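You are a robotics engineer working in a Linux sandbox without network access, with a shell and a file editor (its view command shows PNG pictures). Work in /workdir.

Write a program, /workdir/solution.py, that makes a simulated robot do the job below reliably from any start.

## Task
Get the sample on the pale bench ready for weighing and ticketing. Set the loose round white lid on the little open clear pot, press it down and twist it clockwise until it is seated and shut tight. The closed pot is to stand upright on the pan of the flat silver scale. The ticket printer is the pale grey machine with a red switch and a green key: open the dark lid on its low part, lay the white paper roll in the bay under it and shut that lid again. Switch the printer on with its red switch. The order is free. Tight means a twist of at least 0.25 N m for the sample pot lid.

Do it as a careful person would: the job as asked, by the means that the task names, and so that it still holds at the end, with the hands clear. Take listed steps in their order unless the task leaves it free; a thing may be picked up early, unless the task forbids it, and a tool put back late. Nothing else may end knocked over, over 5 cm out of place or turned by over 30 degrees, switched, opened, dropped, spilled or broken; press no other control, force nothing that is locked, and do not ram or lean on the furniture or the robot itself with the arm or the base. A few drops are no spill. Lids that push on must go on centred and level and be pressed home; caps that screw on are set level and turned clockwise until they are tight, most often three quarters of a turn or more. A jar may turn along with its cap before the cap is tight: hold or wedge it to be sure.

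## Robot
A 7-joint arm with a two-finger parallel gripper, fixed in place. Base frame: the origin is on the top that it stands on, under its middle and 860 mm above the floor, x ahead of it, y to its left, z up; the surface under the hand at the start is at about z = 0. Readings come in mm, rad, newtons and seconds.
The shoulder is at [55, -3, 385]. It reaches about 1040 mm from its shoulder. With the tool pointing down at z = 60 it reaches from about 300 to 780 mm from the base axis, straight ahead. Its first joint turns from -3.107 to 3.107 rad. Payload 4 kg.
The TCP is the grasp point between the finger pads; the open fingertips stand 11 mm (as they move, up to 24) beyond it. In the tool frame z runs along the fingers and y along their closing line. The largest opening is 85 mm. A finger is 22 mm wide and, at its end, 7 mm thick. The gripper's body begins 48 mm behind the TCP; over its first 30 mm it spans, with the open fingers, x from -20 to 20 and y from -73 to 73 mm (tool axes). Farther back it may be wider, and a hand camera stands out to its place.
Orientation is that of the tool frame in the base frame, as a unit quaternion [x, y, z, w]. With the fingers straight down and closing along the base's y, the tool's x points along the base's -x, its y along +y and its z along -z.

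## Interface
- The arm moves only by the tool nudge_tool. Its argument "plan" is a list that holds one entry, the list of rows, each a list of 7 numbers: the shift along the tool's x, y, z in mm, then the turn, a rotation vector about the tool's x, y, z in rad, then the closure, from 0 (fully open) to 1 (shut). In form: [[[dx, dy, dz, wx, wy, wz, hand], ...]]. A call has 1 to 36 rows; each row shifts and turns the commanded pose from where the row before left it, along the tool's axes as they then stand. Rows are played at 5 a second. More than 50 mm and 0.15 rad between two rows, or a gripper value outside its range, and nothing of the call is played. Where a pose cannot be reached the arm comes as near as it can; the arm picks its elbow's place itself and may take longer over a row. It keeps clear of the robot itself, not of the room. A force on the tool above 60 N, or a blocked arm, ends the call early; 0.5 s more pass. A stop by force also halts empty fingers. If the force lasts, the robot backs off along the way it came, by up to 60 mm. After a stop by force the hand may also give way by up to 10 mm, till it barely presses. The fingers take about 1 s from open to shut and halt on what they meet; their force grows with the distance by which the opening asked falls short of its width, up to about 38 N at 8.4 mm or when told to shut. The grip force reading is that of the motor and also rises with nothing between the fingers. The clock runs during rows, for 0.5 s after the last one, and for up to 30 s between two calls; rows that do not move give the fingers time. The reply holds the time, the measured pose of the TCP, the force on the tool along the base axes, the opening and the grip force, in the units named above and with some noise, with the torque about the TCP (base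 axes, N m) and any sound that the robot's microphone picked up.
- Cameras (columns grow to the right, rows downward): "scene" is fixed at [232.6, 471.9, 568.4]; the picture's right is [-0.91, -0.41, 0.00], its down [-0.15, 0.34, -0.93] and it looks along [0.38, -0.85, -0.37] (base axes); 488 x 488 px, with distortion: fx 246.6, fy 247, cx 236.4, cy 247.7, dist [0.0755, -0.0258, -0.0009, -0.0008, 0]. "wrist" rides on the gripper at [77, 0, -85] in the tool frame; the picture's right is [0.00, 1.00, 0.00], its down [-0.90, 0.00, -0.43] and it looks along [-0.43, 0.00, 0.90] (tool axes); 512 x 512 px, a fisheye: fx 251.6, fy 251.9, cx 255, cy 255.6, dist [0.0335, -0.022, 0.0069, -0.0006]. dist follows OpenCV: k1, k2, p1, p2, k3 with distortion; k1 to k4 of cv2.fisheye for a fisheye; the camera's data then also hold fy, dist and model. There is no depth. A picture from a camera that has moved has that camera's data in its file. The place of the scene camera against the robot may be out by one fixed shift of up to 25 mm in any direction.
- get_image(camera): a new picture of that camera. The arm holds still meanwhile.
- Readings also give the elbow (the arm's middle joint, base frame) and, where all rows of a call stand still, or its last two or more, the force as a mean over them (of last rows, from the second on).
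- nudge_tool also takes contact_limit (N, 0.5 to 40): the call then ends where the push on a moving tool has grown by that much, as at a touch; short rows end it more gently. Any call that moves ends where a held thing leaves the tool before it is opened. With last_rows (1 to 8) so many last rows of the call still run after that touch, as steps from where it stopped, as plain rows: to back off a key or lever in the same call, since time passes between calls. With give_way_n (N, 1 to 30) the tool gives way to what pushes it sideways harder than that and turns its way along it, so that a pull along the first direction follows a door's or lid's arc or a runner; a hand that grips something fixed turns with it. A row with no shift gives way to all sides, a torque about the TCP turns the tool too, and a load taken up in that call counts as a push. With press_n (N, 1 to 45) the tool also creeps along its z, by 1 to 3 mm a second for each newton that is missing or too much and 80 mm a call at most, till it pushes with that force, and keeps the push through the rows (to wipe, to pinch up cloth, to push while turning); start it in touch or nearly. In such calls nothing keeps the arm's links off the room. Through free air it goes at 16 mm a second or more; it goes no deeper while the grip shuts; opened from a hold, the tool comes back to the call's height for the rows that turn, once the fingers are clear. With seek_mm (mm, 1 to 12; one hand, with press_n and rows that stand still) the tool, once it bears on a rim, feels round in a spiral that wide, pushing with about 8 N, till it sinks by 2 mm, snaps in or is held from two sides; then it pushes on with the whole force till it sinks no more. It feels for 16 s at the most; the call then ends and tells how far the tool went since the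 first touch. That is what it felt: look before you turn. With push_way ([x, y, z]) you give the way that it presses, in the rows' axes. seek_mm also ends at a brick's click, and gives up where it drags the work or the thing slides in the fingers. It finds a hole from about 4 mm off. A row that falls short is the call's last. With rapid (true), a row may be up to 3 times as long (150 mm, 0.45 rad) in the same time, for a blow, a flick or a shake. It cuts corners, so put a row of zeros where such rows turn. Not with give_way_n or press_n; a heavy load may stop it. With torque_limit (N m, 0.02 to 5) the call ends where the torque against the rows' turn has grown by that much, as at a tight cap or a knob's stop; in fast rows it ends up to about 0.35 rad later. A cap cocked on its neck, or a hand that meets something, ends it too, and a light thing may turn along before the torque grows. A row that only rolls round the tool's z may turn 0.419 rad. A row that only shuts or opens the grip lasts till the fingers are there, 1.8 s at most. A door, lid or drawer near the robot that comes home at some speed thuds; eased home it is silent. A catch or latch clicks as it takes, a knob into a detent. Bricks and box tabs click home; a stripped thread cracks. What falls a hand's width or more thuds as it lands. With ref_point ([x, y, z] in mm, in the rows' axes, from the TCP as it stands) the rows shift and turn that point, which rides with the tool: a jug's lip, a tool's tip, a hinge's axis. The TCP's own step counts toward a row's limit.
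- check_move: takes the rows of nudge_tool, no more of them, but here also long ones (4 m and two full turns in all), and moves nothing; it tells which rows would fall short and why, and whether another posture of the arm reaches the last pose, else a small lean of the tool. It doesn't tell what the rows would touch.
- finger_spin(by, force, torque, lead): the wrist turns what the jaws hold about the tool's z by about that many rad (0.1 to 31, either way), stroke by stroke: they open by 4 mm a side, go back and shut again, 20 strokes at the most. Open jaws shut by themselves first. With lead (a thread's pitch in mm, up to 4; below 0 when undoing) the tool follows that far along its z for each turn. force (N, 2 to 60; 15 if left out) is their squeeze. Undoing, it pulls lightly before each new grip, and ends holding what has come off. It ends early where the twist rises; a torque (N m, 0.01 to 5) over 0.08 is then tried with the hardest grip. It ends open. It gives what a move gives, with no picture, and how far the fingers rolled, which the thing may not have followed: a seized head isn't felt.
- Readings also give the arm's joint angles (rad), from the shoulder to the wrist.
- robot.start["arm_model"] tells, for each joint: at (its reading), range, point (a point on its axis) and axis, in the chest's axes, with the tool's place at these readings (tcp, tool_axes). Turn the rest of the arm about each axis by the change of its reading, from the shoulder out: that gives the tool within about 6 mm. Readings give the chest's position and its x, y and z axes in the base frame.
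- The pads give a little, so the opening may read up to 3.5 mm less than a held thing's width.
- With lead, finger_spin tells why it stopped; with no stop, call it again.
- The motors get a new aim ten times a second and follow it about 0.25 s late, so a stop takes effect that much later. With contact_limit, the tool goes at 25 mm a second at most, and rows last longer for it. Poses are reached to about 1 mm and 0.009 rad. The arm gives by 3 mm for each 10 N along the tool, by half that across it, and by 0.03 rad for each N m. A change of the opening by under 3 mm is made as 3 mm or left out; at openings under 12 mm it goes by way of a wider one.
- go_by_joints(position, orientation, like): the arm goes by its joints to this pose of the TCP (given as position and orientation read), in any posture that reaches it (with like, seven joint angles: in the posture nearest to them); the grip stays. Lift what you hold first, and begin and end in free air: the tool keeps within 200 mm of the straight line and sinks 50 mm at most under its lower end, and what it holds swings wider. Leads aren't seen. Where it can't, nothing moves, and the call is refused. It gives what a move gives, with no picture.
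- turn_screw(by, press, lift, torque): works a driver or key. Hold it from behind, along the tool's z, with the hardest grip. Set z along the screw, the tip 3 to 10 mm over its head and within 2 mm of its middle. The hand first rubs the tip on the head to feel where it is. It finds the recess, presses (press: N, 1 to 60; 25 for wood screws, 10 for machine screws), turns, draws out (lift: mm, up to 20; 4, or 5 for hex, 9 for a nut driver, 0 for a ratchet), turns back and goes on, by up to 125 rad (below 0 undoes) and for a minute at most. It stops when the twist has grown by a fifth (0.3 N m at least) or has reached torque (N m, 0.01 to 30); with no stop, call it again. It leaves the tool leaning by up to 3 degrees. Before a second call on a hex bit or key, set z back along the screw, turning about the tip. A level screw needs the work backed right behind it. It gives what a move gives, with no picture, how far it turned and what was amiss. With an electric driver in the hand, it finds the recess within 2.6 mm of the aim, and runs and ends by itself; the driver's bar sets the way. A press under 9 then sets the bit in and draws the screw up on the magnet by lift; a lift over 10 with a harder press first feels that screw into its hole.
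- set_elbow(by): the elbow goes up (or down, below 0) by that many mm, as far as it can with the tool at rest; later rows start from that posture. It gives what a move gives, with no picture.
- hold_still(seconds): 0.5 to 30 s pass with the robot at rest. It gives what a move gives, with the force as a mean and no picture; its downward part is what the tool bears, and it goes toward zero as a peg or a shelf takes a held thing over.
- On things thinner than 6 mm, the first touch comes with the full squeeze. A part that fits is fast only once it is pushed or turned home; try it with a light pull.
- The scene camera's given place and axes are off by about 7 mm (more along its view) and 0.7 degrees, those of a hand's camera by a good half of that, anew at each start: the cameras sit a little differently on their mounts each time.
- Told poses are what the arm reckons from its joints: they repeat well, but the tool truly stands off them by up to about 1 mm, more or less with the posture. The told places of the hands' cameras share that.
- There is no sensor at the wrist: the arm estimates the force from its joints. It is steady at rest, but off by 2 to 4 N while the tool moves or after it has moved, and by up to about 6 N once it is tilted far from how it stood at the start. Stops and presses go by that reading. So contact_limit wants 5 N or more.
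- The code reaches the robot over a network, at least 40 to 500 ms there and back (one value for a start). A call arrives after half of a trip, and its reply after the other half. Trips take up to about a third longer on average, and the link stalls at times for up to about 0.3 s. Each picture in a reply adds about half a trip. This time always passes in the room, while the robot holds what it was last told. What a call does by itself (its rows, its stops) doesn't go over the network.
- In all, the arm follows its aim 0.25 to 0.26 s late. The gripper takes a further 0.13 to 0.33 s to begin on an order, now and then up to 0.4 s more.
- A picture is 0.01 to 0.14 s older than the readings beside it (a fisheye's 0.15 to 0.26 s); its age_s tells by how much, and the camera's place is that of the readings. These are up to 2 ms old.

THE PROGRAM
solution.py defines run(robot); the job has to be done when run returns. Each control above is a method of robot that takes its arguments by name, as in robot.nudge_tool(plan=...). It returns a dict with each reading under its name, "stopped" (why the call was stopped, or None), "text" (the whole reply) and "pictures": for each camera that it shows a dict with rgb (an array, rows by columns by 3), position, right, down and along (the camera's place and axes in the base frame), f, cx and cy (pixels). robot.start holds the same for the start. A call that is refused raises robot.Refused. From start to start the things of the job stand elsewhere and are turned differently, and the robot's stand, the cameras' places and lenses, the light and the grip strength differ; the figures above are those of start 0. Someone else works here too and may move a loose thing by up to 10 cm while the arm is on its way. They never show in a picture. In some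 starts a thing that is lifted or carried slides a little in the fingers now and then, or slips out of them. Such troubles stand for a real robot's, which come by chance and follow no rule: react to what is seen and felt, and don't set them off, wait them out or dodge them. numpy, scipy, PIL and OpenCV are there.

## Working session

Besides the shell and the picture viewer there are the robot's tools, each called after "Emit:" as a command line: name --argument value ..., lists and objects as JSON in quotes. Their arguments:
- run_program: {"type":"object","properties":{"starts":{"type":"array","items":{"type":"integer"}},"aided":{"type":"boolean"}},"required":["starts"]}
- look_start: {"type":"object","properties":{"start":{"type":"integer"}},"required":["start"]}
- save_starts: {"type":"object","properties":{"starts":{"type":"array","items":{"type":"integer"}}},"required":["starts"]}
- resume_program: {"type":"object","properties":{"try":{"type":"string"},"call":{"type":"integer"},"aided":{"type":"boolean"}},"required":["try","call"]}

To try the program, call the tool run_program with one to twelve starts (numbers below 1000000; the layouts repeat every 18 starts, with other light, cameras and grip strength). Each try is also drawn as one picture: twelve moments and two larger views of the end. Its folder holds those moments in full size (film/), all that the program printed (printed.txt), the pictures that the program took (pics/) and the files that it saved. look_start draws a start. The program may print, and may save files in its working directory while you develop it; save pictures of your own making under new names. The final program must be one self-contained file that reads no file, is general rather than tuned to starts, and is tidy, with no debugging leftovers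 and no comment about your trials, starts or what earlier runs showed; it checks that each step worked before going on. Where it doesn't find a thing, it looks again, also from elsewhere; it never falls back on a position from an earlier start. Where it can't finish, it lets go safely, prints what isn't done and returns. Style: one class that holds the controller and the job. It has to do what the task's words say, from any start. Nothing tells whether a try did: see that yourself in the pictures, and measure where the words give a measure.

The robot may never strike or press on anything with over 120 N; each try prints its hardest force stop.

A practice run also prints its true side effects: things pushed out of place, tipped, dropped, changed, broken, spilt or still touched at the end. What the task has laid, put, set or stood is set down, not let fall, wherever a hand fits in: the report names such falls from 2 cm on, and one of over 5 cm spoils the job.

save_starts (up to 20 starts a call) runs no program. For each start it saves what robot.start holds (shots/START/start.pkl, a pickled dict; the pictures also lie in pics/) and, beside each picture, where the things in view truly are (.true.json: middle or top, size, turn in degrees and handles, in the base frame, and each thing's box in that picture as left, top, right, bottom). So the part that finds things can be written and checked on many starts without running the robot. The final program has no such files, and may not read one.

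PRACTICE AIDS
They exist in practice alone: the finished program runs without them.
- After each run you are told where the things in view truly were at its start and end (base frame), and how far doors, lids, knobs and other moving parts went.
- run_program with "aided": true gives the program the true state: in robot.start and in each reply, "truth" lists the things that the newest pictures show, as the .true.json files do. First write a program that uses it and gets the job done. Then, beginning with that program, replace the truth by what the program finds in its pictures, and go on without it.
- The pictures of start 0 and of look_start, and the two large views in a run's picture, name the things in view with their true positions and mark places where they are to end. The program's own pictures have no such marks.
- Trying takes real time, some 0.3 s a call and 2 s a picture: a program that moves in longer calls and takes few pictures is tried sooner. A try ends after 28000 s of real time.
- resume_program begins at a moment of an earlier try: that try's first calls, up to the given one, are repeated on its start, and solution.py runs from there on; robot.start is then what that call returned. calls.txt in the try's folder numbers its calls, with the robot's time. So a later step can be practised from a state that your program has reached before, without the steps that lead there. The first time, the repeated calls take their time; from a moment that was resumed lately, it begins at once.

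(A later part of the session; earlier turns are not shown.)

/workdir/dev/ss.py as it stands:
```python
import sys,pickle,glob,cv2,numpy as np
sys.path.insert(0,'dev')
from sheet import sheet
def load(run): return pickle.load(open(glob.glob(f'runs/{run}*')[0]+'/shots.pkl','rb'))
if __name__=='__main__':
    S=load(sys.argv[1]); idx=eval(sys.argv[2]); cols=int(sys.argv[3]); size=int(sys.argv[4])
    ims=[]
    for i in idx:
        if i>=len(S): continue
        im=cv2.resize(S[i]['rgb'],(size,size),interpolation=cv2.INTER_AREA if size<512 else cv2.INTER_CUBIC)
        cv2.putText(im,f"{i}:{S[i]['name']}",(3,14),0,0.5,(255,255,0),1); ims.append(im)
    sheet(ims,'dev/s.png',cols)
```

```bash
cd /workdir; cat src/p_job.py | sed -n 1,230p
```

```text
    # ------------------------------------------------------------------ looking

    def look(self):
        self.play([STILL])
        picture = self.robot.get_image(camera="wrist")["pictures"]["wrist"]
        self.view = make_view(dict(picture, width=self.width), self.mount)
        return self.view

    def survey(self, *names):
        """Sweeps the camera over the whole bench, on another track each time, and notes where these things are."""
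        side = self.sweep = -self.sweep
        radius, views = next(self.survey_radii), []
        for bearing in side * np.arange(-105, 71, 35) * DEG:
            self.travel(self.shoulder * [1, 1, 0] + radius * heading(bearing) + 340 * UP, leaning(bearing + side * np.pi / 2, 25 * DEG), 340)
            views.append(self.look())
        for name in names:
            found = agreed_place(name, views)
            if found:
                self.places[name] = found

    def place_of(self, name):
        if name not in self.places:
            self.survey(name)
        check(name in self.places, f"the {name} was not found")
        return self.places[name]

    def calibrate(self):
        """Looks at the lid from several sides and works out how the camera really sits on its mount."""
        if not self.places:
            self.survey("printer", "scale", "roll", "lid", "pot")
        views, tops = [], []
        for twist, lean, offset in ((2.2, (0.0, 0.0), (50, 0, 110)), (1.0, (-0.2, 0.3), (90, 30, 220)), (0.0, (0.3, 0.0), (20, 20, 130)),
                                    (-1.0, (0.1, -0.35), (30, -30, 110)), (-2.2, (0.0, 0.0), (50, 0, 60))):
            top = self.place_of("lid")[0] + UP * LID_HEIGHT
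            axes = turn(UP * self.bearing(top)) @ tool_axes(twist, lean)
            self.travel(self.into_reach(top - axes @ offset, axes), axes, OVER_BENCH)
            found = find("lid", self.look(), self.places["lid"], 10.0)
            if found:
                self.places["lid"] = (found[0] * [1, 1, 0], found[1])
                views.append(self.view)
                tops.append(found[0] + UP * LID_HEIGHT)
        if not views:
            del self.places["lid"]
        check(len(views) >= 4, "the lid could not be made out from all sides")
        change, misfit = mount_error(views, tops)
        check(misfit < 2.5, "the views of the lid do not agree")
        self.mount += change

    def approach(self, name, grasp_of, offset=(40, 0, 95)):
        """Goes to just short of a thing and finds it anew from there; returns the tool's pose for it."""
        for _ in range(4):
            before = self.place_of(name)
            position, axes, _ = grasp_of(before)
            for farther in (0.0, 140.0):
                station = self.into_reach(position - axes @ (offset + UP * farther), axes)
                self.travel(station, axes, 0.0 if self.held else OVER_BENCH)
                found = find(name, self.look(), before)
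                if found:
                    break
            if not found:
                del self.places[name]
                check(not self.held, f"the {name} is no longer where it was")
                continue
            self.places[name] = found
            if np.linalg.norm(found[0] - before[0]) < 25:
                return grasp_of(found)
        raise RuntimeError(f"the {name} could not be made out from close by")

    # ------------------------------------------------------------------ handling

    def pick(self, name, grasp, width, squeeze=3.5):
        """Grips a thing, asking for an opening so much under its width; returns its pose in the tool's frame."""
        position, axes, self.opening = grasp
        check(self.move(position - axes[:, 2] * 60, axes), f"the arm fell short of the {name}")
        check(not self.touch(position, 8.0, 5.0), f"the fingers met something on the way to the {name}")
        check(abs(self.grip(width - squeeze) - width) < 0.6 * min(squeeze, 5.0), f"the fingers missed the {name}")
        print("grip", name, self.width, self.reading["gripper_force"], end="; ")
        self.held = {"name": name, "width": self.width, "rest": (position, axes)}
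        centre, own_axes = self.places[name]
        return (centre - position) @ axes * [1, 0, 1], axes.T @ own_axes

    def let_go(self, opening=OPEN):
        self.note_held_place()
        self.held = None
        self.grip(opening)

    def note_held_place(self):
        if self.held:
            centre, own_axes = self.places[self.held["name"]]
            self.places[self.held["name"]] = (np.array([*self.position[:2], centre[2]]), own_axes)

    def set_down(self, position):
        """Lowers what is held until it rests, about at this position of the tool, and leaves it there."""
        self.move(position + UP * 8)
        check(self.touch(position - UP * 16, 6.0, 1.5), "nothing was felt under the thing being set down")
        self.let_go()
        self.move(self.position - self.axes[:, 2] * 70)

    def back_off(self):
        """After a setback, sets down what is held where there is room for it and takes the hand clear."""
        try:
            if self.over_printer():
                self.move(self.into_reach(self.position + UP * max(20.0, 175 - self.position[2]), self.axes), step=15.0)
                origin, frame = self.places["printer"]
                self.move(self.into_reach(origin + frame @ (0, 290, self.position[2]), self.axes))
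            if self.held:
                position, axes = self.held["rest"]
                self.travel(self.into_reach(position + UP * 48, axes), axes, max(self.position[2], position[2] + 48))
                self.touch(position - UP * 16, 6.0, 3.0)
        except (RuntimeError, self.robot.Refused) as trouble:
            print(f"While backing off: {trouble}.")
        self.let_go(OPEN if self.width > 30 else self.opening)
        if self.position[2] < OVER_BENCH:
            self.move(self.into_reach(self.position - self.axes[:, 2] * 70, self.axes))
        self.grip(OPEN)

    def over_printer(self):
        if "printer" not in self.places:
            return False
        origin, frame = self.places["printer"]
        x, y, _ = (self.position - origin) @ frame
        return -100 < x < 220 and -70 < y < 175

    def hand_fits(self, position, axes, opening):
        """Whether the hand at this pose keeps off the bench and off the things that are known to stand beside it."""
        points = hand_points(opening) @ axes.T + position
        for name in BULK.keys() & self.places.keys():
            origin, frame = self.places[name]
            local = (points - origin) @ frame
            struck = any(np.all((local > np.subtract(low, 7)) & (local < np.add(high, 7)), axis=1).any() for low, high in BULK[name])
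            if struck and np.hypot(*(position - origin)[:2]) > 20:
                return False
        return points[:, 2].min() > 2

    # ------------------------------------------------------------------ the printer

    def fingertip_path(self, points, tip, attitudes, what):
        """Poses that lead a point of the hand through points of the printer's frame, at the first bearing and tilt that serves."""
        origin, frame = self.places["printer"]
        for (bearing, tilt), roll in product(attitudes, (0, 25, -25, 50, -50)):
            axes = frame @ leaning(bearing * DEG, tilt * DEG)
            path = [(origin + frame @ point - axes @ tip, axes @ turn(UP * roll * DEG)) for point in points]
            if all(self.reachable(*pose) for pose in path):
                return path
        raise RuntimeError(f"{what} is out of reach")

    def look_at_printer(self):
        """Finds the printer anew; returns how many degrees its lid stands open."""
        for bearing, distance in ((-65, 160), (-45, 200), (-90, 230)):
            self.place_of("printer")
            self.opening = OPEN
            attitudes = sorted(product(range(-130, -19, 5), range(15, 56, 5)), key=lambda p: abs(p[0] - bearing) + 2 * abs(p[1] - 40))
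            self.travel(*self.fingertip_path([(10, 90, 105)], (50, 0, distance), attitudes, "the printer")[0], OVER_PRINTER)
            found = find_printer(self.look(), self.places["printer"])
            if found:
                self.places["printer"] = found
                return flap_angle(self.view, found)
        self.survey("printer")
        raise RuntimeError("the printer could not be made out from close by")

    def open_printer(self):
        """Lifts the lid by its tab with the shut fingertips and pushes it over its hinge."""
        for _ in range(3):
            angle = self.look_at_printer()
            if angle > 98:
                return
            first = max(angle - 15, 0)
            under = [(6, 170, 97), (6, 138, 97), (6, 138, 120)] if angle < 25 else [round_hinge(6, 175, first), round_hinge(6, 120, first)]
            arc = [round_hinge(6, 120, a) for a in np.linspace(first + 15, 102, 7)]
            path = self.fingertip_path(under + arc + [(6, 60, 280)], (11, 0, 24), FROM_FRONT, "the printer's lid")
            self.opening = 0.0
            self.travel(*path[0], 0.0)
            self.follow(path[1:-1], 10.0)
            self.move(*path[-1])
        raise RuntimeError("the printer's lid does not open")

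    def shut_printer(self, angle):
        """Reaches behind the lid from the side, draws it over and presses it home."""
        for _ in range(3):
            behind = max(angle + 18, 25)
            arc = [round_hinge(-40, 100, a) for a in np.linspace(behind, 15, 8)]
            points = [round_hinge(-110, 100, behind)] + arc + [(-40, 98, 114), (-50, 110, 200)]
            path = self.fingertip_path(points, (0, 0, 24), FROM_SIDE, "the printer's lid")
            self.opening = 0.0
            self.travel(*path[0], OVER_PRINTER)
            self.follow(path[1:-2], 12.0)
            self.touch(path[-2][0], 6.0, 2.0)
            self.move(*path[-1])
            angle = self.look_at_printer()
            if angle < 2:
                return
        raise RuntimeError("the printer's lid does not shut")

    def bay_pose(self, tilt):
        """The tool's axes over the bay: camera away from the tall part, hand leaning clear of the open lid."""
        return self.places["printer"][1] @ turn(-ACROSS * (6 * DEG + tilt / 8)) @ turn(-AHEAD * tilt) @ tool_axes(np.pi)

    def roll_grasp(self, roll):
        """A shallow grip across the roll that will leave it about level in the bay; failing that, a grip on its ends."""
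        origin, frame = self.places["printer"]
        tilts = [t for t in np.arange(0, 41, 2) * DEG if self.reachable(origin + frame @ (BAY + UP * 58), self.bay_pose(t), 3.0)]
        check(tilts, "the printer's bay is out of reach")
        choices = []
        for flip in (0.0, np.pi):
            along = turn(UP * (direction(roll[1][:, 0]) + flip))
            for pitch in np.arange(-12, 41, 2) * DEG:
                tilt = min(tilts, key=lambda t: t + 0.9 * abs(t - pitch) + 10 * max(abs(t - pitch) - 13 * DEG, 0))
                depth = tip_length(2 * ROLL_RADIUS) + 11 * abs(np.tan(pitch)) - 7.5 / np.cos(pitch)
                for cant in np.arange(-26, 27, 2) * DEG if abs(tilt - pitch) < 15 * DEG else ():
                    axes = along @ turn(ACROSS * cant) @ turn(AHEAD * pitch) @ tool_axes(0.0)
                    cost = tilt + abs(tilt - pitch) + 3 * cant ** 2
                    choices.append((cost, tilt, roll[0] - axes[:, 2] * depth, axes, 64.0 if abs(cant) > 0.2 else 72.0))
            for cant in np.arange(-60, 61, 5) * DEG:
                choices.append((9 + abs(cant), None, roll[0], along @ turn(ACROSS * cant) @ tool_axes(np.pi / 2), OPEN))
        for _, self.bay_tilt, position, axes, opening in sorted(choices, key=lambda choice: choice[0]):
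            if self.reachable(position, axes, 3.0) and self.hand_fits(position, axes, opening):
                return position, axes, opening
        raise RuntimeError("the hand cannot get at the roll")

    def bring_roll_out(self, grasp):
        """Takes an awkwardly lying roll by its ends to the free bench before the printer."""
        self.pick("roll", grasp, ROLL_LENGTH, 12.0)
        origin, frame = self.places["printer"]
        spot = self.into_reach(origin + frame @ (10, 330, ROLL_RADIUS), tool_axes(0.0))
        self.move(grasp[0] + UP * 5)
        self.move(spot + UP * 6, step=25.0)
        self.set_down(spot)

    def roll_in_hand(self, gripped):
```

```bash
cd /workdir; cat src/p_job.py | sed -n 231,441p
```

```text
        """Checks by its core that the roll has not sagged since it was gripped; returns its pose in the tool's frame."""
        view, roll = self.look(), (self.position + self.axes @ gripped[0], self.axes @ gripped[1])
        if not end_in_sight(view, roll):
            return gripped
        seen, support = fit(view, core_outline, roll, (8, 3, 5, 0, 0, 0), 20.0)
        slide = (seen[0] - roll[0]) @ roll[1]
        print("held", np.round(slide, 1), round(support, 2), end="; ")
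        check(support > 0.5 and abs(slide[0]) < 15 and abs(slide[2]) < 6, "the roll has slid in the fingers")
        return shifted(gripped, [slide[0], 0, 0, 0, 0, 0])

    def lay_roll(self):
        """Carries the roll low to the printer's front, lifts it over the wall and lowers it into the bay."""
        grasp = self.approach("roll", self.roll_grasp)
        if self.bay_tilt is None:
            self.bring_roll_out(grasp)
            grasp = self.approach("roll", self.roll_grasp)
            check(self.bay_tilt is not None, "the roll still lies awkwardly")
        in_hand = self.pick("roll", grasp, 2 * ROLL_RADIUS, 12.0)
        origin, frame = self.places["printer"]
        over_bay = self.bay_pose(self.bay_tilt)

        def roll_at(*point):
            return origin + frame @ point - over_bay @ in_hand[0], over_bay

        self.move(self.into_reach(grasp[0] + UP * 44, grasp[1]))
        self.travel(self.into_reach(*roll_at(10, 310, 70)), over_bay, 0.0)
        self.held["rest"] = (self.position - UP * (70 - ROLL_RADIUS), over_bay)
        in_hand = self.roll_in_hand(in_hand)
        clear = 113 + ROLL_RADIUS + ROLL_LENGTH / 2 * abs((over_bay @ in_hand[1])[2, 0])
        bottom = roll_at(*BAY)[0] * [1, 1, 0] + UP * (90 + 16 * np.sin(self.bay_tilt))
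        over = roll_at(*BAY[:2], clear)
        self.follow([roll_at(BAY[0], 200, clear), roll_at(BAY[0], 80, clear), over, over, (bottom + UP * 28, over_bay)], 32.0)
        self.touch(bottom - UP * 4, 6.0, 3.0)
        print("bay", np.round(self.bay_tilt / DEG), np.round((self.position - origin) @ frame, 1), round(bottom[2], 1))
        check(self.position[2] < bottom[2] + 10, "the roll met the bay's rim")
        self.move(self.position + UP * 1.0)
        self.let_go(2 * ROLL_RADIUS + 4.5)
        self.move(self.position + UP * 100 + frame[:, 1] * 3, step=15.0)

    def load_printer(self):
        if not self.loaded:
            self.open_printer()
            if not roll_in_bay(self.view, self.places["printer"]):
                self.lay_roll()
        angle = self.look_at_printer()
        self.loaded = self.loaded or (angle > 98 and roll_in_bay(self.view, self.places["printer"]))
        check(self.loaded, "the roll does not lie in the open bay")
        if angle >= 2:
            self.shut_printer(angle)

    def switch_on(self):
        """Presses the upper end of the red rocker until the display lights."""
        for force in (6.0, 8.0, 10.0, None):
            self.look_at_printer()
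            if display_lit(self.view, self.places["printer"]):
                return
            check(force, "the printer's display stays dark")
            points = [SWITCH + (-20, 50, 20), SWITCH + AHEAD * 12, SWITCH - AHEAD * 6]
            path = self.fingertip_path(points, (11, 0, 24), FROM_FRONT, "the switch")
            self.opening = 0.0
            self.travel(*path[0], 0.0)
            self.move(*path[1], within=1.0)
            self.touch(path[2][0], force, 1.5)
            self.follow(path[1::-1])

    # ------------------------------------------------------------------ the pot

    def upright_grasp(self, pose, height, twists=(0.0, 0.8, -0.8, 1.6)):
        """Fingers down over a round thing and clear of its neighbours, leaning only as far as the arm's reach asks."""
        position = pose[0] + UP * height
        bearing = self.bearing(position)
        for lean in sorted(np.arange(-30, 41, 5) * DEG, key=abs):
            choices = [tool_axes(bearing + twist, lean * heading(bearing)) for twist in twists]
            choices = [axes for axes in choices if self.reachable(position, axes)]
            if choices:
                return position, max(choices, key=lambda axes: self.hand_fits(position, axes, 72.0)), 72.0
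        raise RuntimeError("the place is out of reach")

    def roomy(self, position, margin=0.0):
        """Whether the upright hand can twist freely here, with its wrist well bent."""
        return 340 + margin < np.hypot(*(position - self.shoulder)[:2]) < self.reach[1] - 40 - margin

    def shift_pot(self):
        """Brings the open pot along the bench toward its lid, to where the hand can twist over it."""
        grasp = self.approach("pot", lambda pose: self.upright_grasp(pose, 34.0))
        way = (self.place_of("lid")[0] - grasp[0]) * [1, 1, 0]
        spots = [grasp[0] + unit(way) * d for d in np.arange(0, max(1, np.linalg.norm(way) - 90), 5)]
        self.pick("pot", grasp, 2 * POT_RADIUS)
        self.move(grasp[0] + UP * 6)
        self.set_down(next((spot for spot in spots if self.roomy(spot, 25.0)), spots[-1]))

    def look_at_held_lid(self):
        return lid_wall(self.look(), self.position, self.axes)

    def seat_lid(self, in_hand, wall):
        """Lowers the held lid on to the pot, and a little to each side while it meets the rim; true if it went over the neck."""
        over_neck = POT_HEIGHT - 6.0
        _, axes, _ = self.approach("pot", lambda pose: self.upright_grasp(pose, over_neck + in_hand[0][2], [2.3]), (62, 0, 14))
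        position, rise = self.places["pot"][0] + UP * over_neck - axes @ in_hand[0], 0.0
        self.move(position + UP * 14, axes)
        for aside in [0.0] + [1.2 * heading(a * DEG) for a in (0, 120, 240, 60, 180, 300)]:
            self.move(position + aside + UP * (10 - rise), within=0.6)
            check(self.touch(position + aside - UP * 18, 6.0, 1.5), "the pot was not felt under the lid")
            rise, likeness = wall_rise(wall, self.look_at_held_lid())
            print("neck", np.round((self.position - position) @ axes, 1), rise, round(likeness, 2), end=" ")
            if likeness > 0.35 and self.position[2] + rise < position[2] + 3:
                return True
            check(likeness > 0.35 and abs(rise) < 9, "the lid has slid in the fingers")
        self.move(position + UP * 16)
        return False

    def screw_on_lid(self):
        """Sets the lid on the pot and turns it down under a light push."""
        grasp = self.approach("lid", lambda pose: self.upright_grasp(pose, tip_length(2 * LID_RADIUS) + 2.5, (2.3, 1.5, 0.7, 0.0)))
        in_hand = self.pick("lid", grasp, 2 * LID_RADIUS)
        wall = self.look_at_held_lid()
        self.move(grasp[0] + UP * (POT_HEIGHT + 8))
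        check(any(self.seat_lid(in_hand, wall) for _ in range(2)), "the lid does not go over the pot's neck")
        self.grip(0.0)
        height = self.position[2]
        self.play([STILL] * 3 + [[0, 0, 0, 0, 0, 0.2]] * 24, press_n=22.0)
        print("turned", round(self.position[2] - height, 1), self.rel())
        check(self.position[2] < height - 1.5, "the lid did not screw down")
        self.let_go(72.0)
        del self.places["lid"], self.places["pot"]
        self.places["closed pot"] = (self.position * [1, 1, 0], np.eye(3))
        self.move(self.position + UP * 50)

    def tighten_lid(self):
        """Twists the lid with the fingertips pressed on its top, which holds the pot fast on the bench."""
        opening = 16.0
        position, axes, _ = self.approach("closed pot", lambda pose: self.upright_grasp(pose, CLOSED_HEIGHT + tip_length(opening), [1.2]))
        self.opening = opening
        self.move(position + UP * 25, axes)
        self.move(position + UP * 8, within=0.8)
        check(self.touch(position - UP * 4, 6.0, 1.5), "the lid was not felt")
        self.play([STILL] * 4 + [[0, 0, 0, 0, 0, 0.15]] * 8, press_n=45.0)
        print("tight", np.round(self.position - position, 1), self.reading["force"][2], self.width, self.rel(), end=" ")
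        seated = -5 < self.position[2] - position[2] < 2
        tight = seated and any(self.takes_twist() for _ in range(2))
        print(self.rel())
        self.places["closed pot"] = (position * [1, 1, 0], np.eye(3))
        self.play([[0, 0, -15, 0, 0, 0]] * 3)
        self.move(self.places["closed pot"][0] + UP * OVER_BENCH)
        check(tight, "the lid did not take the full twist")

    def takes_twist(self):
        """Turns on under a firmer push, lets the twist die away and turns again; true if it grows to that of a tight lid."""
        for _ in range(5):
            if self.reading["force"][2] < 51:
                self.play([[0, 0, 1.5, 0, 0, 0.08], [0, 0, 0, 0, 0, 0.08]])
        self.play([STILL] * 10)
        print("probe", self.reading["force"][2], end=" ")
        return "torque" in (self.play([[0, 0, 0, 0, 0, 0.1]] * 3, torque_limit=TIGHT + 0.03) or "")

    def cap_pot(self):
        loose = {"lid", "pot"}
        if "closed pot" not in self.places and not loose <= self.places.keys():
            self.survey("closed pot", *loose - self.places.keys())
        if loose <= self.places.keys() or "closed pot" not in self.places:
            if not self.roomy(self.place_of("pot")[0]):
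                self.shift_pot()
            self.screw_on_lid()
        self.tighten_lid()

    def look_at_scale(self, offset):
        """Finds the scale anew; returns the middle of its pan and the closed pot's pose on it, or None."""
        self.opening = OPEN
        self.approach("scale", lambda pose: self.upright_grasp(pose, 0.0), offset)
        origin, frame = self.places["scale"]
        pan = origin + frame @ PAN
        return pan, next((sighting.pose for sighting in sightings("pot on the pan", self.view, pan, 130)), None)

    def weigh_pot(self):
        """Carries the closed pot low over the bench and stands it in the middle of the pan."""
        pan, standing = self.look_at_scale(SCALE_VIEWS[0])
        if standing:
            self.places["closed pot"] = standing
            grasp = self.upright_grasp(standing, 38.0)
        else:
            grasp = self.approach("closed pot", lambda pose: self.upright_grasp(pose, 38.0))
        self.pick("closed pot", grasp, 2 * LID_RADIUS)
        self.move(grasp[0] * [1, 1, 0] + UP * (PAN[2] + 50))
        self.move(pan + UP * 50, step=20.0)
        self.set_down(pan + UP * 38)
        for offset in SCALE_VIEWS:
            pan, standing = self.look_at_scale(offset)
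            if standing and np.linalg.norm(standing[0] - pan) < 20:
                return
        raise RuntimeError("the closed pot does not stand in the middle of the pan")

    def attempt(self, step):
        """Runs a step, anew after each setback; true if it came through."""
        for _ in range(6):
            try:
                step()
                return True
            except (RuntimeError, self.robot.Refused) as trouble:
                print(f"Setback: {trouble}.")
                self.back_off()
        return False

    def work(self):
        steps = {"the paper roll is not in the shut printer": self.load_printer,
                 "the printer is not switched on": self.switch_on,
                 "the pot is not shut tight": self.cap_pot,
                 "the closed pot is not on the scale": self.weigh_pot}
        self.attempt(self.calibrate)
        undone = [lack for lack, step in steps.items() if not self.attempt(step)]
        self.move(self.into_reach(self.position + UP * 120, self.axes))
        print("Not done: " + "; ".join(undone) + "." if undone else "The job is done.")
```

```bash
cd /workdir; cat src/d_vision.py src/e_things.py
```

```text
def make_view(picture, mount):
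    """A wrist picture with the camera's corrected pose, its brightness, its red against its blue, and where the hand hides nothing."""
    left, _, right = np.linalg.svd(np.array([picture["right"], picture["down"], picture["along"]]).T)
    eye, axes = shifted((np.array(picture["position"], float), left @ right), mount)
    rgb = cv2.GaussianBlur(picture["rgb"].astype(np.float32), (0, 0), 0.8)
    centre = np.array([picture["cx"], picture["cy"]])
    clear = cv2.circle(np.zeros(rgb.shape[:2], np.float32), centre.astype(int).tolist(), int(1.12 * picture["f"]), 1.0, -1)
    gap = 0.27 * picture["width"] / OPEN
    hand = np.array([(gap, 0.55), (gap, 0.11), (0.47, 0.11), (0.6, 0.31), (0.86, 0.39), (1.1, 0.8), (1.1, 1.1)])
    cv2.fillPoly(clear, [(centre + picture["f"] * np.vstack([hand, hand[::-1] * (-1, 1)])).astype(np.int32)], 0.0)
    grey = rgb.mean(2)
    warmth = 200 * cv2.GaussianBlur((rgb[..., 0] + 30) / (rgb[..., 2] + 30), (0, 0), 0.7) ** 4
    return dict(picture, eye=eye, axes=axes, rgb=rgb, grey=grey, warmth=warmth, clear=clear, pale=np.percentile(grey[clear > 0], 85))


def project(view, points):
    """Pixels of points in a fisheye view."""
    local = (points - view["eye"]) @ view["axes"]
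    off_axis = np.hypot(local[..., 0], local[..., 1]) + 1e-9
    angle = np.arctan2(off_axis, local[..., 2])
    scale = angle * np.polyval([*view["dist"][::-1], 1.0], angle ** 2) / off_axis
    return local[..., :2] * scale[..., None] * [view["f"], view["fy"]] + [view["cx"], view["cy"]]


def sample(image, pixels):
    flat = pixels.reshape(-1, 2).astype(np.float32)
    padded = np.resize(flat, (len(flat) // 1024 + 1, 1024, 2))
    values = cv2.remap(image, padded, None, cv2.INTER_LINEAR)
    return values.reshape(-1, *image.shape[2:])[:len(flat)].reshape(*pixels.shape[:-1], *image.shape[2:])


def edges(points, along, brighter):
    """Rows of a point on an edge, the edge's direction and the way to its brighter side."""
    return np.hstack(np.broadcast_arrays(points, unit(along), unit(brighter)))


def line(start, end, brighter, spacing=6.0):
    span = np.subtract(end, start)
    count = max(2, int(np.linalg.norm(span) / spacing))
    return edges(start + np.outer((np.arange(count) + 0.5) / count, span), span, brighter)


def ring(radius, height, count=40):
    """A level circle that is brighter inside."""
    out = np.array([heading(a) for a in np.arange(count) * 2 * np.pi / count])
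    return edges(radius * out + UP * height, np.cross(UP, out), -out)


def patch(corners):
    """The border of a flat shape that is darker inside."""
    corners = np.array(corners, float)
    ahead = np.roll(corners, -1, 0)
    normal = np.cross(corners, ahead).sum(0)
    return np.vstack([line(a, b, np.cross(b - a, normal)) for a, b in zip(corners, ahead)])


def slab(eye, corners, low, high):
    """The silhouette of a dark level plate."""
    near, far = (high, low) if eye[2] > high else (low, high)
    outline = patch([(x, y, near) for x, y in corners])
    outline[((eye - outline[:, :3]) * outline[:, 6:]).sum(1) > 0, 2] = far
    return outline


def inverted(outline):
    return outline * np.repeat([1, 1, -1], 3)


def cylinder(eye, radius, low, high, ends):
    """The outline of a bright cylinder on the z axis as seen from eye, with the end that shows or without it."""
    parts = []
    for height, end_seen in ((low, eye[2] < low), (high, eye[2] > high)):
        rim = ring(radius, height)
        rim[:, 6:] = unit(UP * (low + high) / 2 - rim[:, :3])
        parts.append(rim[(rim[:, :2] @ eye[:2] > radius ** 2) != (ends and end_seen)])
    if np.hypot(*eye[:2]) > radius:
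        for side in (-1, 1):
            out = heading(direction(eye) + side * np.arccos(radius / np.hypot(*eye[:2])))
            parts.append(line(radius * out + UP * low, radius * out + UP * high, -out, 4.0))
    return np.vstack(parts)


def placed(outline, pose):
    origin, axes = pose
    return np.hstack([outline[:, :3] @ axes.T + origin, outline[:, 3:6] @ axes.T, outline[:, 6:] @ axes.T])


def seen_edges(view, outline):
    """Pixels of edge points and their normals toward the brighter side."""
    pixels = project(view, outline[..., :3])
    along = unit(project(view, outline[..., :3] + outline[..., 3:6]) - pixels)
    normals = along[..., ::-1] * [1, -1]
    side = ((project(view, outline[..., :3] + outline[..., 6:]) - pixels) * normals).sum(-1)
    return pixels, normals * np.sign(side)[..., None]


def nearest_steps(image, pixels, normals, reach, signed=True):
    """Distance along each normal to the best step up in brightness (or either way), and that step's relative height."""
    offsets = np.arange(-np.ceil(2 * reach) - 3, np.ceil(2 * reach) + 4) / 2
    profile = sample(image, pixels[:, None] + offsets[:, None] * normals[:, None])
    slope, offsets = profile[:, 2:] - profile[:, :-2], offsets[1:-1]
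    slope = slope if signed else np.abs(slope)
    peaks = (slope[:, 1:-1] >= slope[:, :-2]) & (slope[:, 1:-1] >= slope[:, 2:])
    merit = peaks * np.sqrt(np.maximum(slope[:, 1:-1], 0)) * np.exp(-0.5 * (offsets[1:-1] / reach) ** 2)
    rows, best = np.arange(len(pixels)), merit.argmax(1) + 1
    before, peak, after = (slope[rows, best + k] for k in (-1, 0, 1))
    shift = np.clip(0.25 * (after - before) / (2 * peak - before - after + 1e-6), -0.5, 0.5)
    return offsets[best] + shift, (merit.max(1) > 0) * peak / (profile[rows, best + 1] + 10)


def shifted(pose, change):
    """A pose after a shift and a turn in its own axes."""
    origin, axes = pose
    return origin + axes @ change[:3], axes @ turn(change[3:])


def fit(view, outline_from, pose, slack, reach, channel="grey", signed=True):
    """Lays an outline on the edges in a view, searching so many pixels from it.

    slack tells how far each of the pose's six freedoms may be off. Returns the pose and the share of the
    outline that has an edge under it.
    """
    slack = np.array(slack, float)
    free = np.diag(slack)[slack > 0]
    drift = np.zeros(len(free))
    for reach in np.geomspace(reach, 1.5, 7):
        outline = outline_from((view["eye"] - pose[0]) @ pose[1])
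        pixels, normals = seen_edges(view, placed(outline, pose))
        clear = sample(view["clear"], pixels) > 0.99
        if clear.sum() < max(12, 0.4 * len(outline)):
            return pose, 0.0
        points, pixels, normals = outline[clear, :3], pixels[clear], normals[clear]
        gaps, heights = nearest_steps(view[channel], pixels, normals, reach, signed)
        moved = np.array([points @ axes.T + origin for origin, axes in (shifted(pose, 0.01 * f) for f in free)])
        rates = 100 * ((project(view, moved) - pixels) * normals).sum(-1).T
        step = np.zeros(len(free))
        for scale in (reach, reach / 2, reach / 4, reach / 4):
            weights = np.clip(heights / 0.04, 0, 1) / (1 + ((gaps - rates @ step) / scale) ** 2) ** 2
            step = np.linalg.solve(rates.T * weights @ rates + np.eye(len(free)), rates.T * weights @ gaps - drift)
        drift += step
        pose = shifted(pose, step @ free)
    return pose, np.mean((np.abs(gaps - rates @ step) < 1.0) & (heights > 0.015))


def doubled(vectors):
    """Flat vectors with their angles doubled, so that opposite ones become alike."""
    x, y = np.moveaxis(vectors, -1, 0)
    return np.stack([x * x - y * y, 2 * x * y], -1) / (np.hypot(x, y)[..., None] + 1e-9)


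def scan(view, look, origin, span):
    """Slides and turns a thing's outline over a level square round origin; returns the best score and its pose."""
    eye, centre, yaws = view["eye"], origin + UP * look.height, np.multiply(look.yaws, DEG)

    def flatten(points):
        return (eye + (points - eye) * (centre[2] - eye[2]) / (points[:, 2:] - eye[2]) - centre)[:, :2] / look.cell

    stencils = []
    for yaw in yaws:
        outline = placed(look.outline((eye - origin) @ turn(UP * yaw)), (origin, turn(UP * yaw)))
        spots, along, brighter = (flatten(outline[:, :3] + step) for step in (0.0, outline[:, 3:6], outline[:, 6:]))
        normals = unit(along - spots)[:, ::-1] * [1, -1]
        stencils.append((np.rint(spots).astype(int), normals * np.sign(((brighter - spots) * normals).sum(1, keepdims=True))))
    margin, half = max(np.abs(spots).max() for spots, _ in stencils), int(span / look.cell / 2) + 1
    steps = np.arange(-half - margin, half + margin + 1) * look.cell
    pixels = project(view, centre + steps[:, None, None] * ACROSS + steps[None, :, None] * AHEAD)
    blur = max(0.3, 0.5 * look.cell * view["f"] / np.linalg.norm(centre - eye))
    plane = np.log(sample(cv2.GaussianBlur(view[look.channel], (0, 0), blur), pixels) + 10)
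    slope = np.dstack(np.gradient(cv2.GaussianBlur(plane, (0, 0), 0.7)))
    slope *= (sample(view["clear"], pixels) / (np.linalg.norm(slope, axis=2) + 0.008))[..., None]
    slope = (slope if look.signed else doubled(slope)).astype(np.float32)
    best = (0.0, None)
    for yaw, (spots, normals) in zip(yaws, stencils):
        kernel = np.zeros((2 * margin + 1, 2 * margin + 1, 2), np.float32)
        np.add.at(kernel, tuple(spots.T + margin), (normals if look.signed else doubled(normals)) / len(spots))
        scores = cv2.matchTemplate(slope, kernel, cv2.TM_CCORR)
        if scores.max() > best[0]:
            offset = (np.array(np.unravel_index(scores.argmax(), scores.shape)) - half) * look.cell
            best = (scores.max(), (origin + np.append(offset, 0.0), turn(UP * yaw)))
    return best


def lid_outline(eye, base=0.0):
    return ring(LID_RADIUS, base + LID_HEIGHT)


def closed_outline(eye):
    return lid_outline(eye, CLOSED_HEIGHT - LID_HEIGHT)


def pot_outline(eye):
    return inverted(cylinder(eye, POT_RADIUS, 0.0, POT_HEIGHT, True))


def roll_outline(eye):
    """The bright mantle of the roll, lying along x, and the dark core in the end that shows."""
    axes, half = turn(AHEAD * np.pi / 2), ROLL_LENGTH / 2
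    outline = placed(cylinder(eye @ axes, ROLL_RADIUS, -half, half, False), (0.0, axes))
    return np.vstack([outline, core_outline(eye, 16)]) if abs(eye[0]) - half > 0.25 * np.hypot(*eye[1:]) else outline


def core_outline(eye, count=48):
    return placed(inverted(ring(CORE_RADIUS, ROLL_LENGTH / 2 * np.sign(eye[0]), count)), (0.0, turn(AHEAD * np.pi / 2)))


def scale_outline(eye):
    top = [(x, y, PAN[2]) for x, y in ((83.5, -95), (83.5, 95), (70, 108.5), (-70, 108.5), (-83.5, 95), (-83.5, -95), (-70, -108.5), (70, -108.5))]
    display = [(x, y, PAN[2]) for x, y in ((-30, 74), (30, 74), (30, 97), (-30, 97))]
    button = placed(ring(8.5, PAN[2], 16), (np.array([-55.0, 86.0, 1.0]), np.eye(3)))
    return np.vstack([inverted(patch(top))[::2], patch(display), inverted(button)])


def flap_outline(eye, degrees=0.0):
    """The printer's dark lid with its tab, opened by so many degrees."""
    axes = turn(ACROSS * degrees * DEG)
    corners = ((-62.5, 1.5), (65, 1.5), (65, 117), (25, 117), (25, 145), (-25, 145), (-25, 117), (-62.5, 117))
    return placed(slab((eye - HINGE) @ axes, corners, -2.5, 2.5), (HINGE, axes))


def front_outline(eye):
    """The printer's display, scanner window and ticket tray."""
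    frames = [patch([(80, 134.5, low), (172, 134.5, low), (172, 134.5, high), (80, 134.5, high)]) for low, high in ((130.5, 174), (14, 103))]
    return np.vstack(frames + [slab(eye, ((-43, 133), (48, 133), (48, 165), (-43, 165)), 33, 36)])


Look = namedtuple("Look", "outline rest height cell tile yaws surety channel signed", defaults=("grey", True))
Sighting = namedtuple("Sighting", "merit pose")
LOOKS = {"lid": Look(lid_outline, 0.0, LID_HEIGHT, 2.5, 0.6, [0], 0.5),
         "closed pot": Look(closed_outline, 0.0, CLOSED_HEIGHT, 2.5, 0.6, [0], 0.5),
         "pot on the pan": Look(closed_outline, PAN[2], CLOSED_HEIGHT, 2.0, 0.2, [0], 0.24, signed=False),
         "pot": Look(pot_outline, 0.0, POT_HEIGHT / 2, 2.5, 0.3, [0], 0.3, "warmth"),
         "roll": Look(roll_outline, ROLL_RADIUS, 0.0, 3.0, 0.5, range(0, 180, 10), 0.27),
         "scale": Look(scale_outline, 0.0, PAN[2], 5.0, 3.0, range(0, 360, 5), 0.35),
         "printer": Look(flap_outline, 0.0, HINGE[2], 5.0, 3.0, range(0, 360, 5), 0.45)}


def colour(view, points):
    """The median colour at some points."""
    return np.median(sample(view["rgb"], project(view, points)), axis=0)


def end_in_sight(view, roll):
    eye = (view["eye"] - roll[0]) @ roll[1]
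    return abs(eye[0]) - ROLL_LENGTH / 2 > 0.2 * np.hypot(*eye[1:])


def core_shows(view, roll):
    """Whether the near end of a supposed roll has a dark brown core."""
    core = placed(core_outline((view["eye"] - roll[0]) @ roll[1]), roll)[:, :3]
    inside = colour(view, (core + core.mean(0)) / 2) / (colour(view, roll[0][None]) + 1)
    return inside.mean() < 0.6 and inside[0] > 1.1 * inside[2]


def coloured_like(name, view, pose):
    """Whether a small thing at this pose has pale ground round it and is white or, the open pot, greyer than that ground."""
    if name in ("scale", "printer", "pot on the pan"):
        return True
    ground = sample(view["rgb"], project(view, pose[0] * [1, 1, 0] + ring(60.0, 0.0)[:, :3]))
    own = colour(view, pose[0] + ring(12.0, ROLL_RADIUS if name == "roll" else LOOKS[name].height)[:, :3]) / (np.median(ground, axis=0) + 1)
    least, most = (0.55, 1.05) if name == "pot" else (1.0, 2.0)
    return np.percentile(ground.mean(1), 40) > 0.6 * view["pale"] and least < own.mean() < most and np.ptp(own) < 0.15


def sightings(name, view, centre, span, height_slack=0.0):
    """The places within a square of the bench where a view shows a thing, the likeliest first."""
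    look = LOOKS[name]
    count = int(np.ceil(span / (look.tile * view["eye"][2])))
    steps = (np.arange(count) - (count - 1) / 2) * span / count
    found = [scan(view, look, np.array([centre[0] + x, centre[1] + y, look.rest]), span / count) for x, y in product(steps, steps)]
    found = [(score, pose) for score, pose in found if score > look.surety and coloured_like(name, view, pose)]
    results = []
    for score, pose in sorted(found, key=lambda item: -item[0])[:4]:
        reach = max(2.5, 2 * look.cell * view["f"] / np.linalg.norm(pose[0] - view["eye"]))
        pose, support = fit(view, look.outline, pose, (6, 6, height_slack, 0, 0, 0.1 * (len(look.yaws) > 1)), reach, look.channel, look.signed)
        if score * support > look.surety and (name != "roll" or not end_in_sight(view, pose) or core_shows(view, pose)):
            results.append(Sighting(score * support, pose))
    return sorted(results, key=lambda sighting: -sighting.merit)


def find(name, view, near, height_slack=0.0):
    """The pose of a thing that should be close to a given pose, or None."""
    return next((sighting.pose for sighting in sightings(name, view, near[0], 280, height_slack)), None)


def agreed_place(name, views):
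    """The best sighting of a thing in views of the whole bench, or None; a small thing needs a second sign."""
    found = [(view, sighting) for view in views for sighting in sightings(name, view, view["eye"], 1100)]
    for view, (_, pose) in sorted(found, key=lambda item: -item[1].merit):
        backed = any(other is not view and np.linalg.norm(sighting.pose[0] - pose[0]) < 30 for other, sighting in found)
        if name == "roll":
            backed = core_shows(view, pose) and (backed or end_in_sight(view, pose))
        if backed or name in ("scale", "printer"):
            return pose
    return None


def mount_error(views, tops):
    """The change of the camera's mount that brings several sightings of the lid's top together, and the misfit in pixels."""
    def misfits(guess):
        top = np.append(guess[6:], LID_HEIGHT)
        parts = [guess[:3] / (3, 3, 6), guess[3:6] / (0.35 * DEG)]
        for view, seen in zip(views, tops):
            eye, axes = shifted((view["eye"], view["axes"]), guess[:6])
            parts.append((project(dict(view, eye=eye, axes=axes), top) - project(view, seen)) / 0.4)
            distance = np.linalg.norm(seen - view["eye"])
            parts.append([(np.linalg.norm(top - eye) - distance) / (distance / 200) ** 2])
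        return np.concatenate(parts)

    result = least_squares(misfits, np.append(np.zeros(6), tops[0][:2]), x_scale=[1, 1, 1, 0.01, 0.01, 0.01, 1, 1])
    return result.x[:6], 0.4 * np.abs(result.fun[6:]).max()


def lid_wall(view, position, axes):
    """The ribbed wall of a held lid as it faces the camera, unrolled and without its shading; a row is 0.25 mm of the tool's z."""
    rim = LID_RADIUS * np.array([heading(a) for a in np.arange(-40, 40, 0.5) * DEG])
    wall = sample(view["grey"], project(view, position + (rim + np.arange(-15, 30, 0.25)[:, None, None] * UP) @ axes.T))
    return wall - cv2.GaussianBlur(wall, (0, 0), 8)


def wall_rise(first, now):
    """How far the lid has plainly slid up the fingers between two pictures of its wall, and how alike they are."""
    _, likeness, _, (_, row) = cv2.minMaxLoc(cv2.matchTemplate(now, first[80:140, 20:-20], cv2.TM_CCOEFF_NORMED))
    rise = 0.25 * (80 - row)
    return (rise if abs(rise) > 3.5 else 0.0), likeness


def flap_angle(view, pose):
    """How many degrees the printer's lid stands open."""
    eye = (view["eye"] - pose[0]) @ pose[1]

    def contrast(degrees):
        pixels, normals = seen_edges(view, placed(flap_outline(eye, degrees), pose))
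        gaps, heights = nearest_steps(view["grey"], pixels, normals, 1.5)
        return np.mean(np.minimum(heights, 0.2) * np.exp(-gaps ** 2 / 4) * sample(view["clear"], pixels))

    return max(np.arange(-2.0, 110.0), key=contrast)


def find_printer(view, near):
    """The pose of the printer, its lid open or shut, at a given pose or else round about it; or None."""
    slack = (8, 8, 2, 0, 0, 0.05)
    for span in (0, 100):
        guesses = [shifted(near, np.array([x, y, 0, 0, 0, 0])) for x, y in product(range(-span, span + 1, 20), repeat=2)]
        guesses += [sighting.pose for sighting in sightings("printer", view, near[0], 280)]
        pose, _ = max((fit(view, front_outline, guess, slack, 10.0) for guess in guesses), key=lambda result: result[1])
        angle = flap_angle(view, pose)
        pose, support = fit(view, lambda eye: np.vstack([front_outline(eye), flap_outline(eye, angle)]), pose, slack, 4.0)
        if support > 0.65 and abs(pose[0][2]) < 6:
            return pose
    return None


def on_printer(pose, xs, ys, zs):
    return pose[0] + np.array(list(product(xs, ys, zs)), float) @ pose[1].T


def roll_in_bay(view, printer):
    """Whether the open bay, which is shaded when empty, holds something as bright as its rim."""
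    rim = colour(view, on_printer(printer, range(-40, 41, 10), [115], [106])).mean()
    return max(colour(view, on_printer(printer, range(-20, 21, 5), [y], [80])).mean() for y in (45, 55, 65)) > 0.93 * rim


def display_lit(view, printer):
    """Whether green letters show on the printer's display."""
    red, green, blue = sample(view["rgb"], project(view, on_printer(printer, range(90, 163, 2), [134.5], range(138, 167, 2)))).T
    return np.mean(green - (red + blue) / 2 > 30) > 0.1
```

```bash
cd /workdir; cat dev/aidedbase.py dev/aidedrun.py dev/vis.py dev/ed.py; cat runs/042_start104/printed.txt; ls runs/042_start104 runs/042_start104/film
```

```text
import pickle,sys,traceback
class DevJob(Job):
    def __init__(s,robot):
        s.truth={}; s.shots=[]
        Job.__init__(s,robot)
        if hasattr(robot,'_g'): return
        g=robot._g=robot.go_by_joints
        def gj(**k):
            print('JUMP',sys._getframe(4).f_code.co_name,np.round(s.reading['joint angles'],1),np.round(k['like'],1))
            try: return g(**k)
            except robot.Refused: print('refused'); raise
        robot.go_by_joints=gj
    def take(s,rep):
        for x in rep.get('truth') or []: s.truth[x['name']]=x
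        if rep.get('stopped') and 'changed by as much' not in rep['stopped'] and 'torque grew' not in rep['stopped'] and sys._getframe(2).f_code.co_name!='tighten_lid': print('STOP',[sys._getframe(k).f_code.co_name for k in (3,4)],rep['stopped'][:70],np.round(rep['position']),rep['width'])
        return Job.take(s,rep)
    def look(s):
        s.play([STILL])
        rep=s.robot.get_image(camera='wrist'); pic=rep['pictures']['wrist']
        for x in rep.get('truth') or []: s.truth[x['name']]=x
        d={k:v for k,v in pic.items() if k in('rgb','position','right','down','along','f','fy','cx','cy','dist','model','age_s')}
        f=sys._getframe(1); tag=f.f_code.co_name
        if tag=='approach': tag=f.f_locals['name']
        d.update(tool=(s.position,s.axes),name=tag,by=f.f_back.f_code.co_name,truth=dict(s.truth),width=s.width,mount=s.mount.copy(),seen=[x['name'] for x in rep.get('truth') or []]); s.shots.append(d)
        s.view=make_view(d,s.mount); return s.view
    def true(s,name):
        T=s.truth
        if name=='printer':
            t=T['ticket roll lid']; a=direction(t['axis']); o=np.array(t['pivot'])-60*heading(a); o[2]=0
            return o,turn(UP*a)
        t=T[{'pot':'sample pot','lid':'sample pot lid','closed pot':'sample pot','roll':'ticket roll','scale':'check scale'}[name]]
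        c=np.array(t['centre'],float)
        if name!='roll': c[2]=round(c[2]-t['size'][2]/2)
        return c,None
    def audit(s,what,name,tol):
        with suppress(KeyError):
            if name not in s.places: print('MISS',what,name); return
            e=s.places[name][0]-s.true(name)[0]
            if np.abs(e).max()>tol: print('ERR',what,name,np.round(e,1))
    def survey(s,*names):
        Job.survey(s,*names)
        for n in names: s.audit('survey',n,20)
    def approach(s,name,*a):
        r=Job.approach(s,name,*a); s.audit('close',name,1.8); return r
    def look_at_printer(s):
        r=Job.look_at_printer(s); s.audit('close','printer',2.5); return r
    def rel(s):
        with suppress(KeyError):
            a,b=s.truth['sample pot'],s.truth['sample pot lid']; return int((b['yaw']-a['yaw'])%360),int(a['yaw'])
    def move(s,position,axes=None,step=35.0,within=2.0):
        ok=Job.move(s,position,axes,step,within)
        if not ok: print('SHORT',[sys._getframe(k).f_code.co_name for k in (1,2)],np.round(s.position-position),s.reading['joint angles'])
        return ok
def run(robot):
    j=DevJob(robot)
    try:
        j.work(); 
    except Exception as e: print('FAIL',traceback.format_exc()[-500:])
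    pickle.dump(j.shots,open('shots.pkl','wb'))
import sys,glob; sys.path.insert(0,'dev')
from ss import load; from sheet import sheet
for f in sorted(glob.glob('src/[a-l]_*.py')): exec(open(f).read())
np.set_printoptions(precision=2,suppress=True,linewidth=170)
def mkview(s,mount=np.zeros(6)):
    v=make_view(s,mount); v['raw']=s['rgb']; return v
def draw(view,outline,pose,im=None,z=3,col=(255,0,0)):
    if im is None: im=cv2.resize(view['raw'],None,fx=z,fy=z,interpolation=cv2.INTER_CUBIC)
    px,n=seen_edges(view,placed(outline,pose))
    for p,q in zip(px,n):
        p=(p+0.5)*z-0.5; cv2.circle(im,(int(round(p[0])),int(round(p[1]))),1,col,-1)
    return im
def true_printer(s):
    t=s['truth']['ticket roll lid']; u=unit(t['axis']); a=direction(u); a=np.round(a/(np.pi/4))*np.pi/4 if abs(wrap(a,np.pi/4))<0.01 else a
    o=np.array(t['pivot'])-60*heading(a); o[2]=0
    return o,turn(UP*a)
def ortho(v,o,eu,ev,ur,vr,res=0.5,grid=20):
    u=np.arange(ur[0],ur[1],res); w=np.arange(vr[1],vr[0],-res)
    X=np.asarray(o)+u[None,:,None]*np.asarray(eu)+w[:,None,None]*np.asarray(ev)
    m=project(v,X).astype(np.float32)
    im=cv2.remap(v['raw'],m[...,0],m[...,1],cv2.INTER_CUBIC)
    if grid:
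        for g in range(int(np.ceil(ur[0]/grid))*grid,int(ur[1]),grid):
            x=int(round((g-ur[0])/res)); im[::6,x]=(255,0,0); cv2.putText(im,str(g),(x-8,10),0,0.33,(0,255,255),1)
        for g in range(int(np.ceil((vr[0]+1)/grid))*grid,int(vr[1]),grid):
            y=int(round((vr[1]-g)/res)); im[y,::6]=(255,0,0); cv2.putText(im,str(g),(0,y+3),0,0.33,(0,255,255),1)
    return im
import pickle
MOUNT=pickle.load(open('dev/mounts.pkl','rb'))
def truth(s,name):
    if name=='printer': return true_printer(s)
    t=s['truth'][{'pot':'sample pot','lid':'sample pot lid','closed pot':'sample pot','roll':'ticket roll','scale':'check scale'}[name]]
    c=np.array(t['centre'],float)
    if name=='roll': return c,turn(UP*t['yaw']*DEG)
    c[2]=round(c[2]-t['size'][2]/2)
    return c,turn(UP*(t['yaw']*DEG+np.pi)) if name=='scale' else np.eye(3)

def crop(v,p,name,half=70):
    look=LOOKS[name]; c=p[0]; px=project(v,c+UP*look.height); d=np.linalg.norm(v['eye']-c)
    h=half*250/d; M=np.float32([[h/100,0,px[0]-h],[0,h/100,px[1]-h]])
    im=cv2.warpAffine(v['raw'],M,(200,200),flags=cv2.INTER_CUBIC|cv2.WARP_INVERSE_MAP)
    for q in project(v,placed(look.outline((v['eye']-c)@p[1]),p)[::2,:3]):
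        q=((q-px+h)*100/h).round().astype(int)
        if 0<=q.min() and q.max()<200: im[q[1],q[0]]=(255,0,0)
    return im
class Ed:
    def __init__(s,f): s.f=f; s.s=open(f).read()
    def rep(s,a,b):
        assert a in s.s,a
        s.s=s.s.replace(a,b); open(s.f,'w').write(s.s)
    def between(s,a,b,new):
        i=s.s.index(a); k=s.s.index(b,i+1) if b else len(s.s)
        s.s=s.s[:i]+new+s.s[k:]; open(s.f,'w').write(s.s)
Setback: the fingers missed the roll.
Setback: the hand cannot get at the roll.
Setback: the hand cannot get at the roll.
Setback: the hand cannot get at the roll.
Setback: the hand cannot get at the roll.
Setback: the hand cannot get at the roll.
grip lid 50.8 17.6; neck [ 0.3  0.4 -5.8] 0.0 0.48 neck [-1.1  0.5 -0.4] 0.0 0.47 turned -3.2 (307, -24)
tight [ 7.4  0.6 -1.5] 44.5 13.5 (299, -79) probe 53.7 (295, -96)
grip closed pot 50.5 18.0; Not done: the paper roll is not in the shut printer.
runs/042_start104:
calls.txt
film
film.png
pics
printed.txt
shots.pkl
solution.py

runs/042_start104/film:
00_0s.png
01_17s.png
02_49s.png
03_67s.png
04_88s.png
05_108s.png
06_137s.png
07_163s.png
08_194s.png
09_233s.png
10_276s.png
11_317s.png
```

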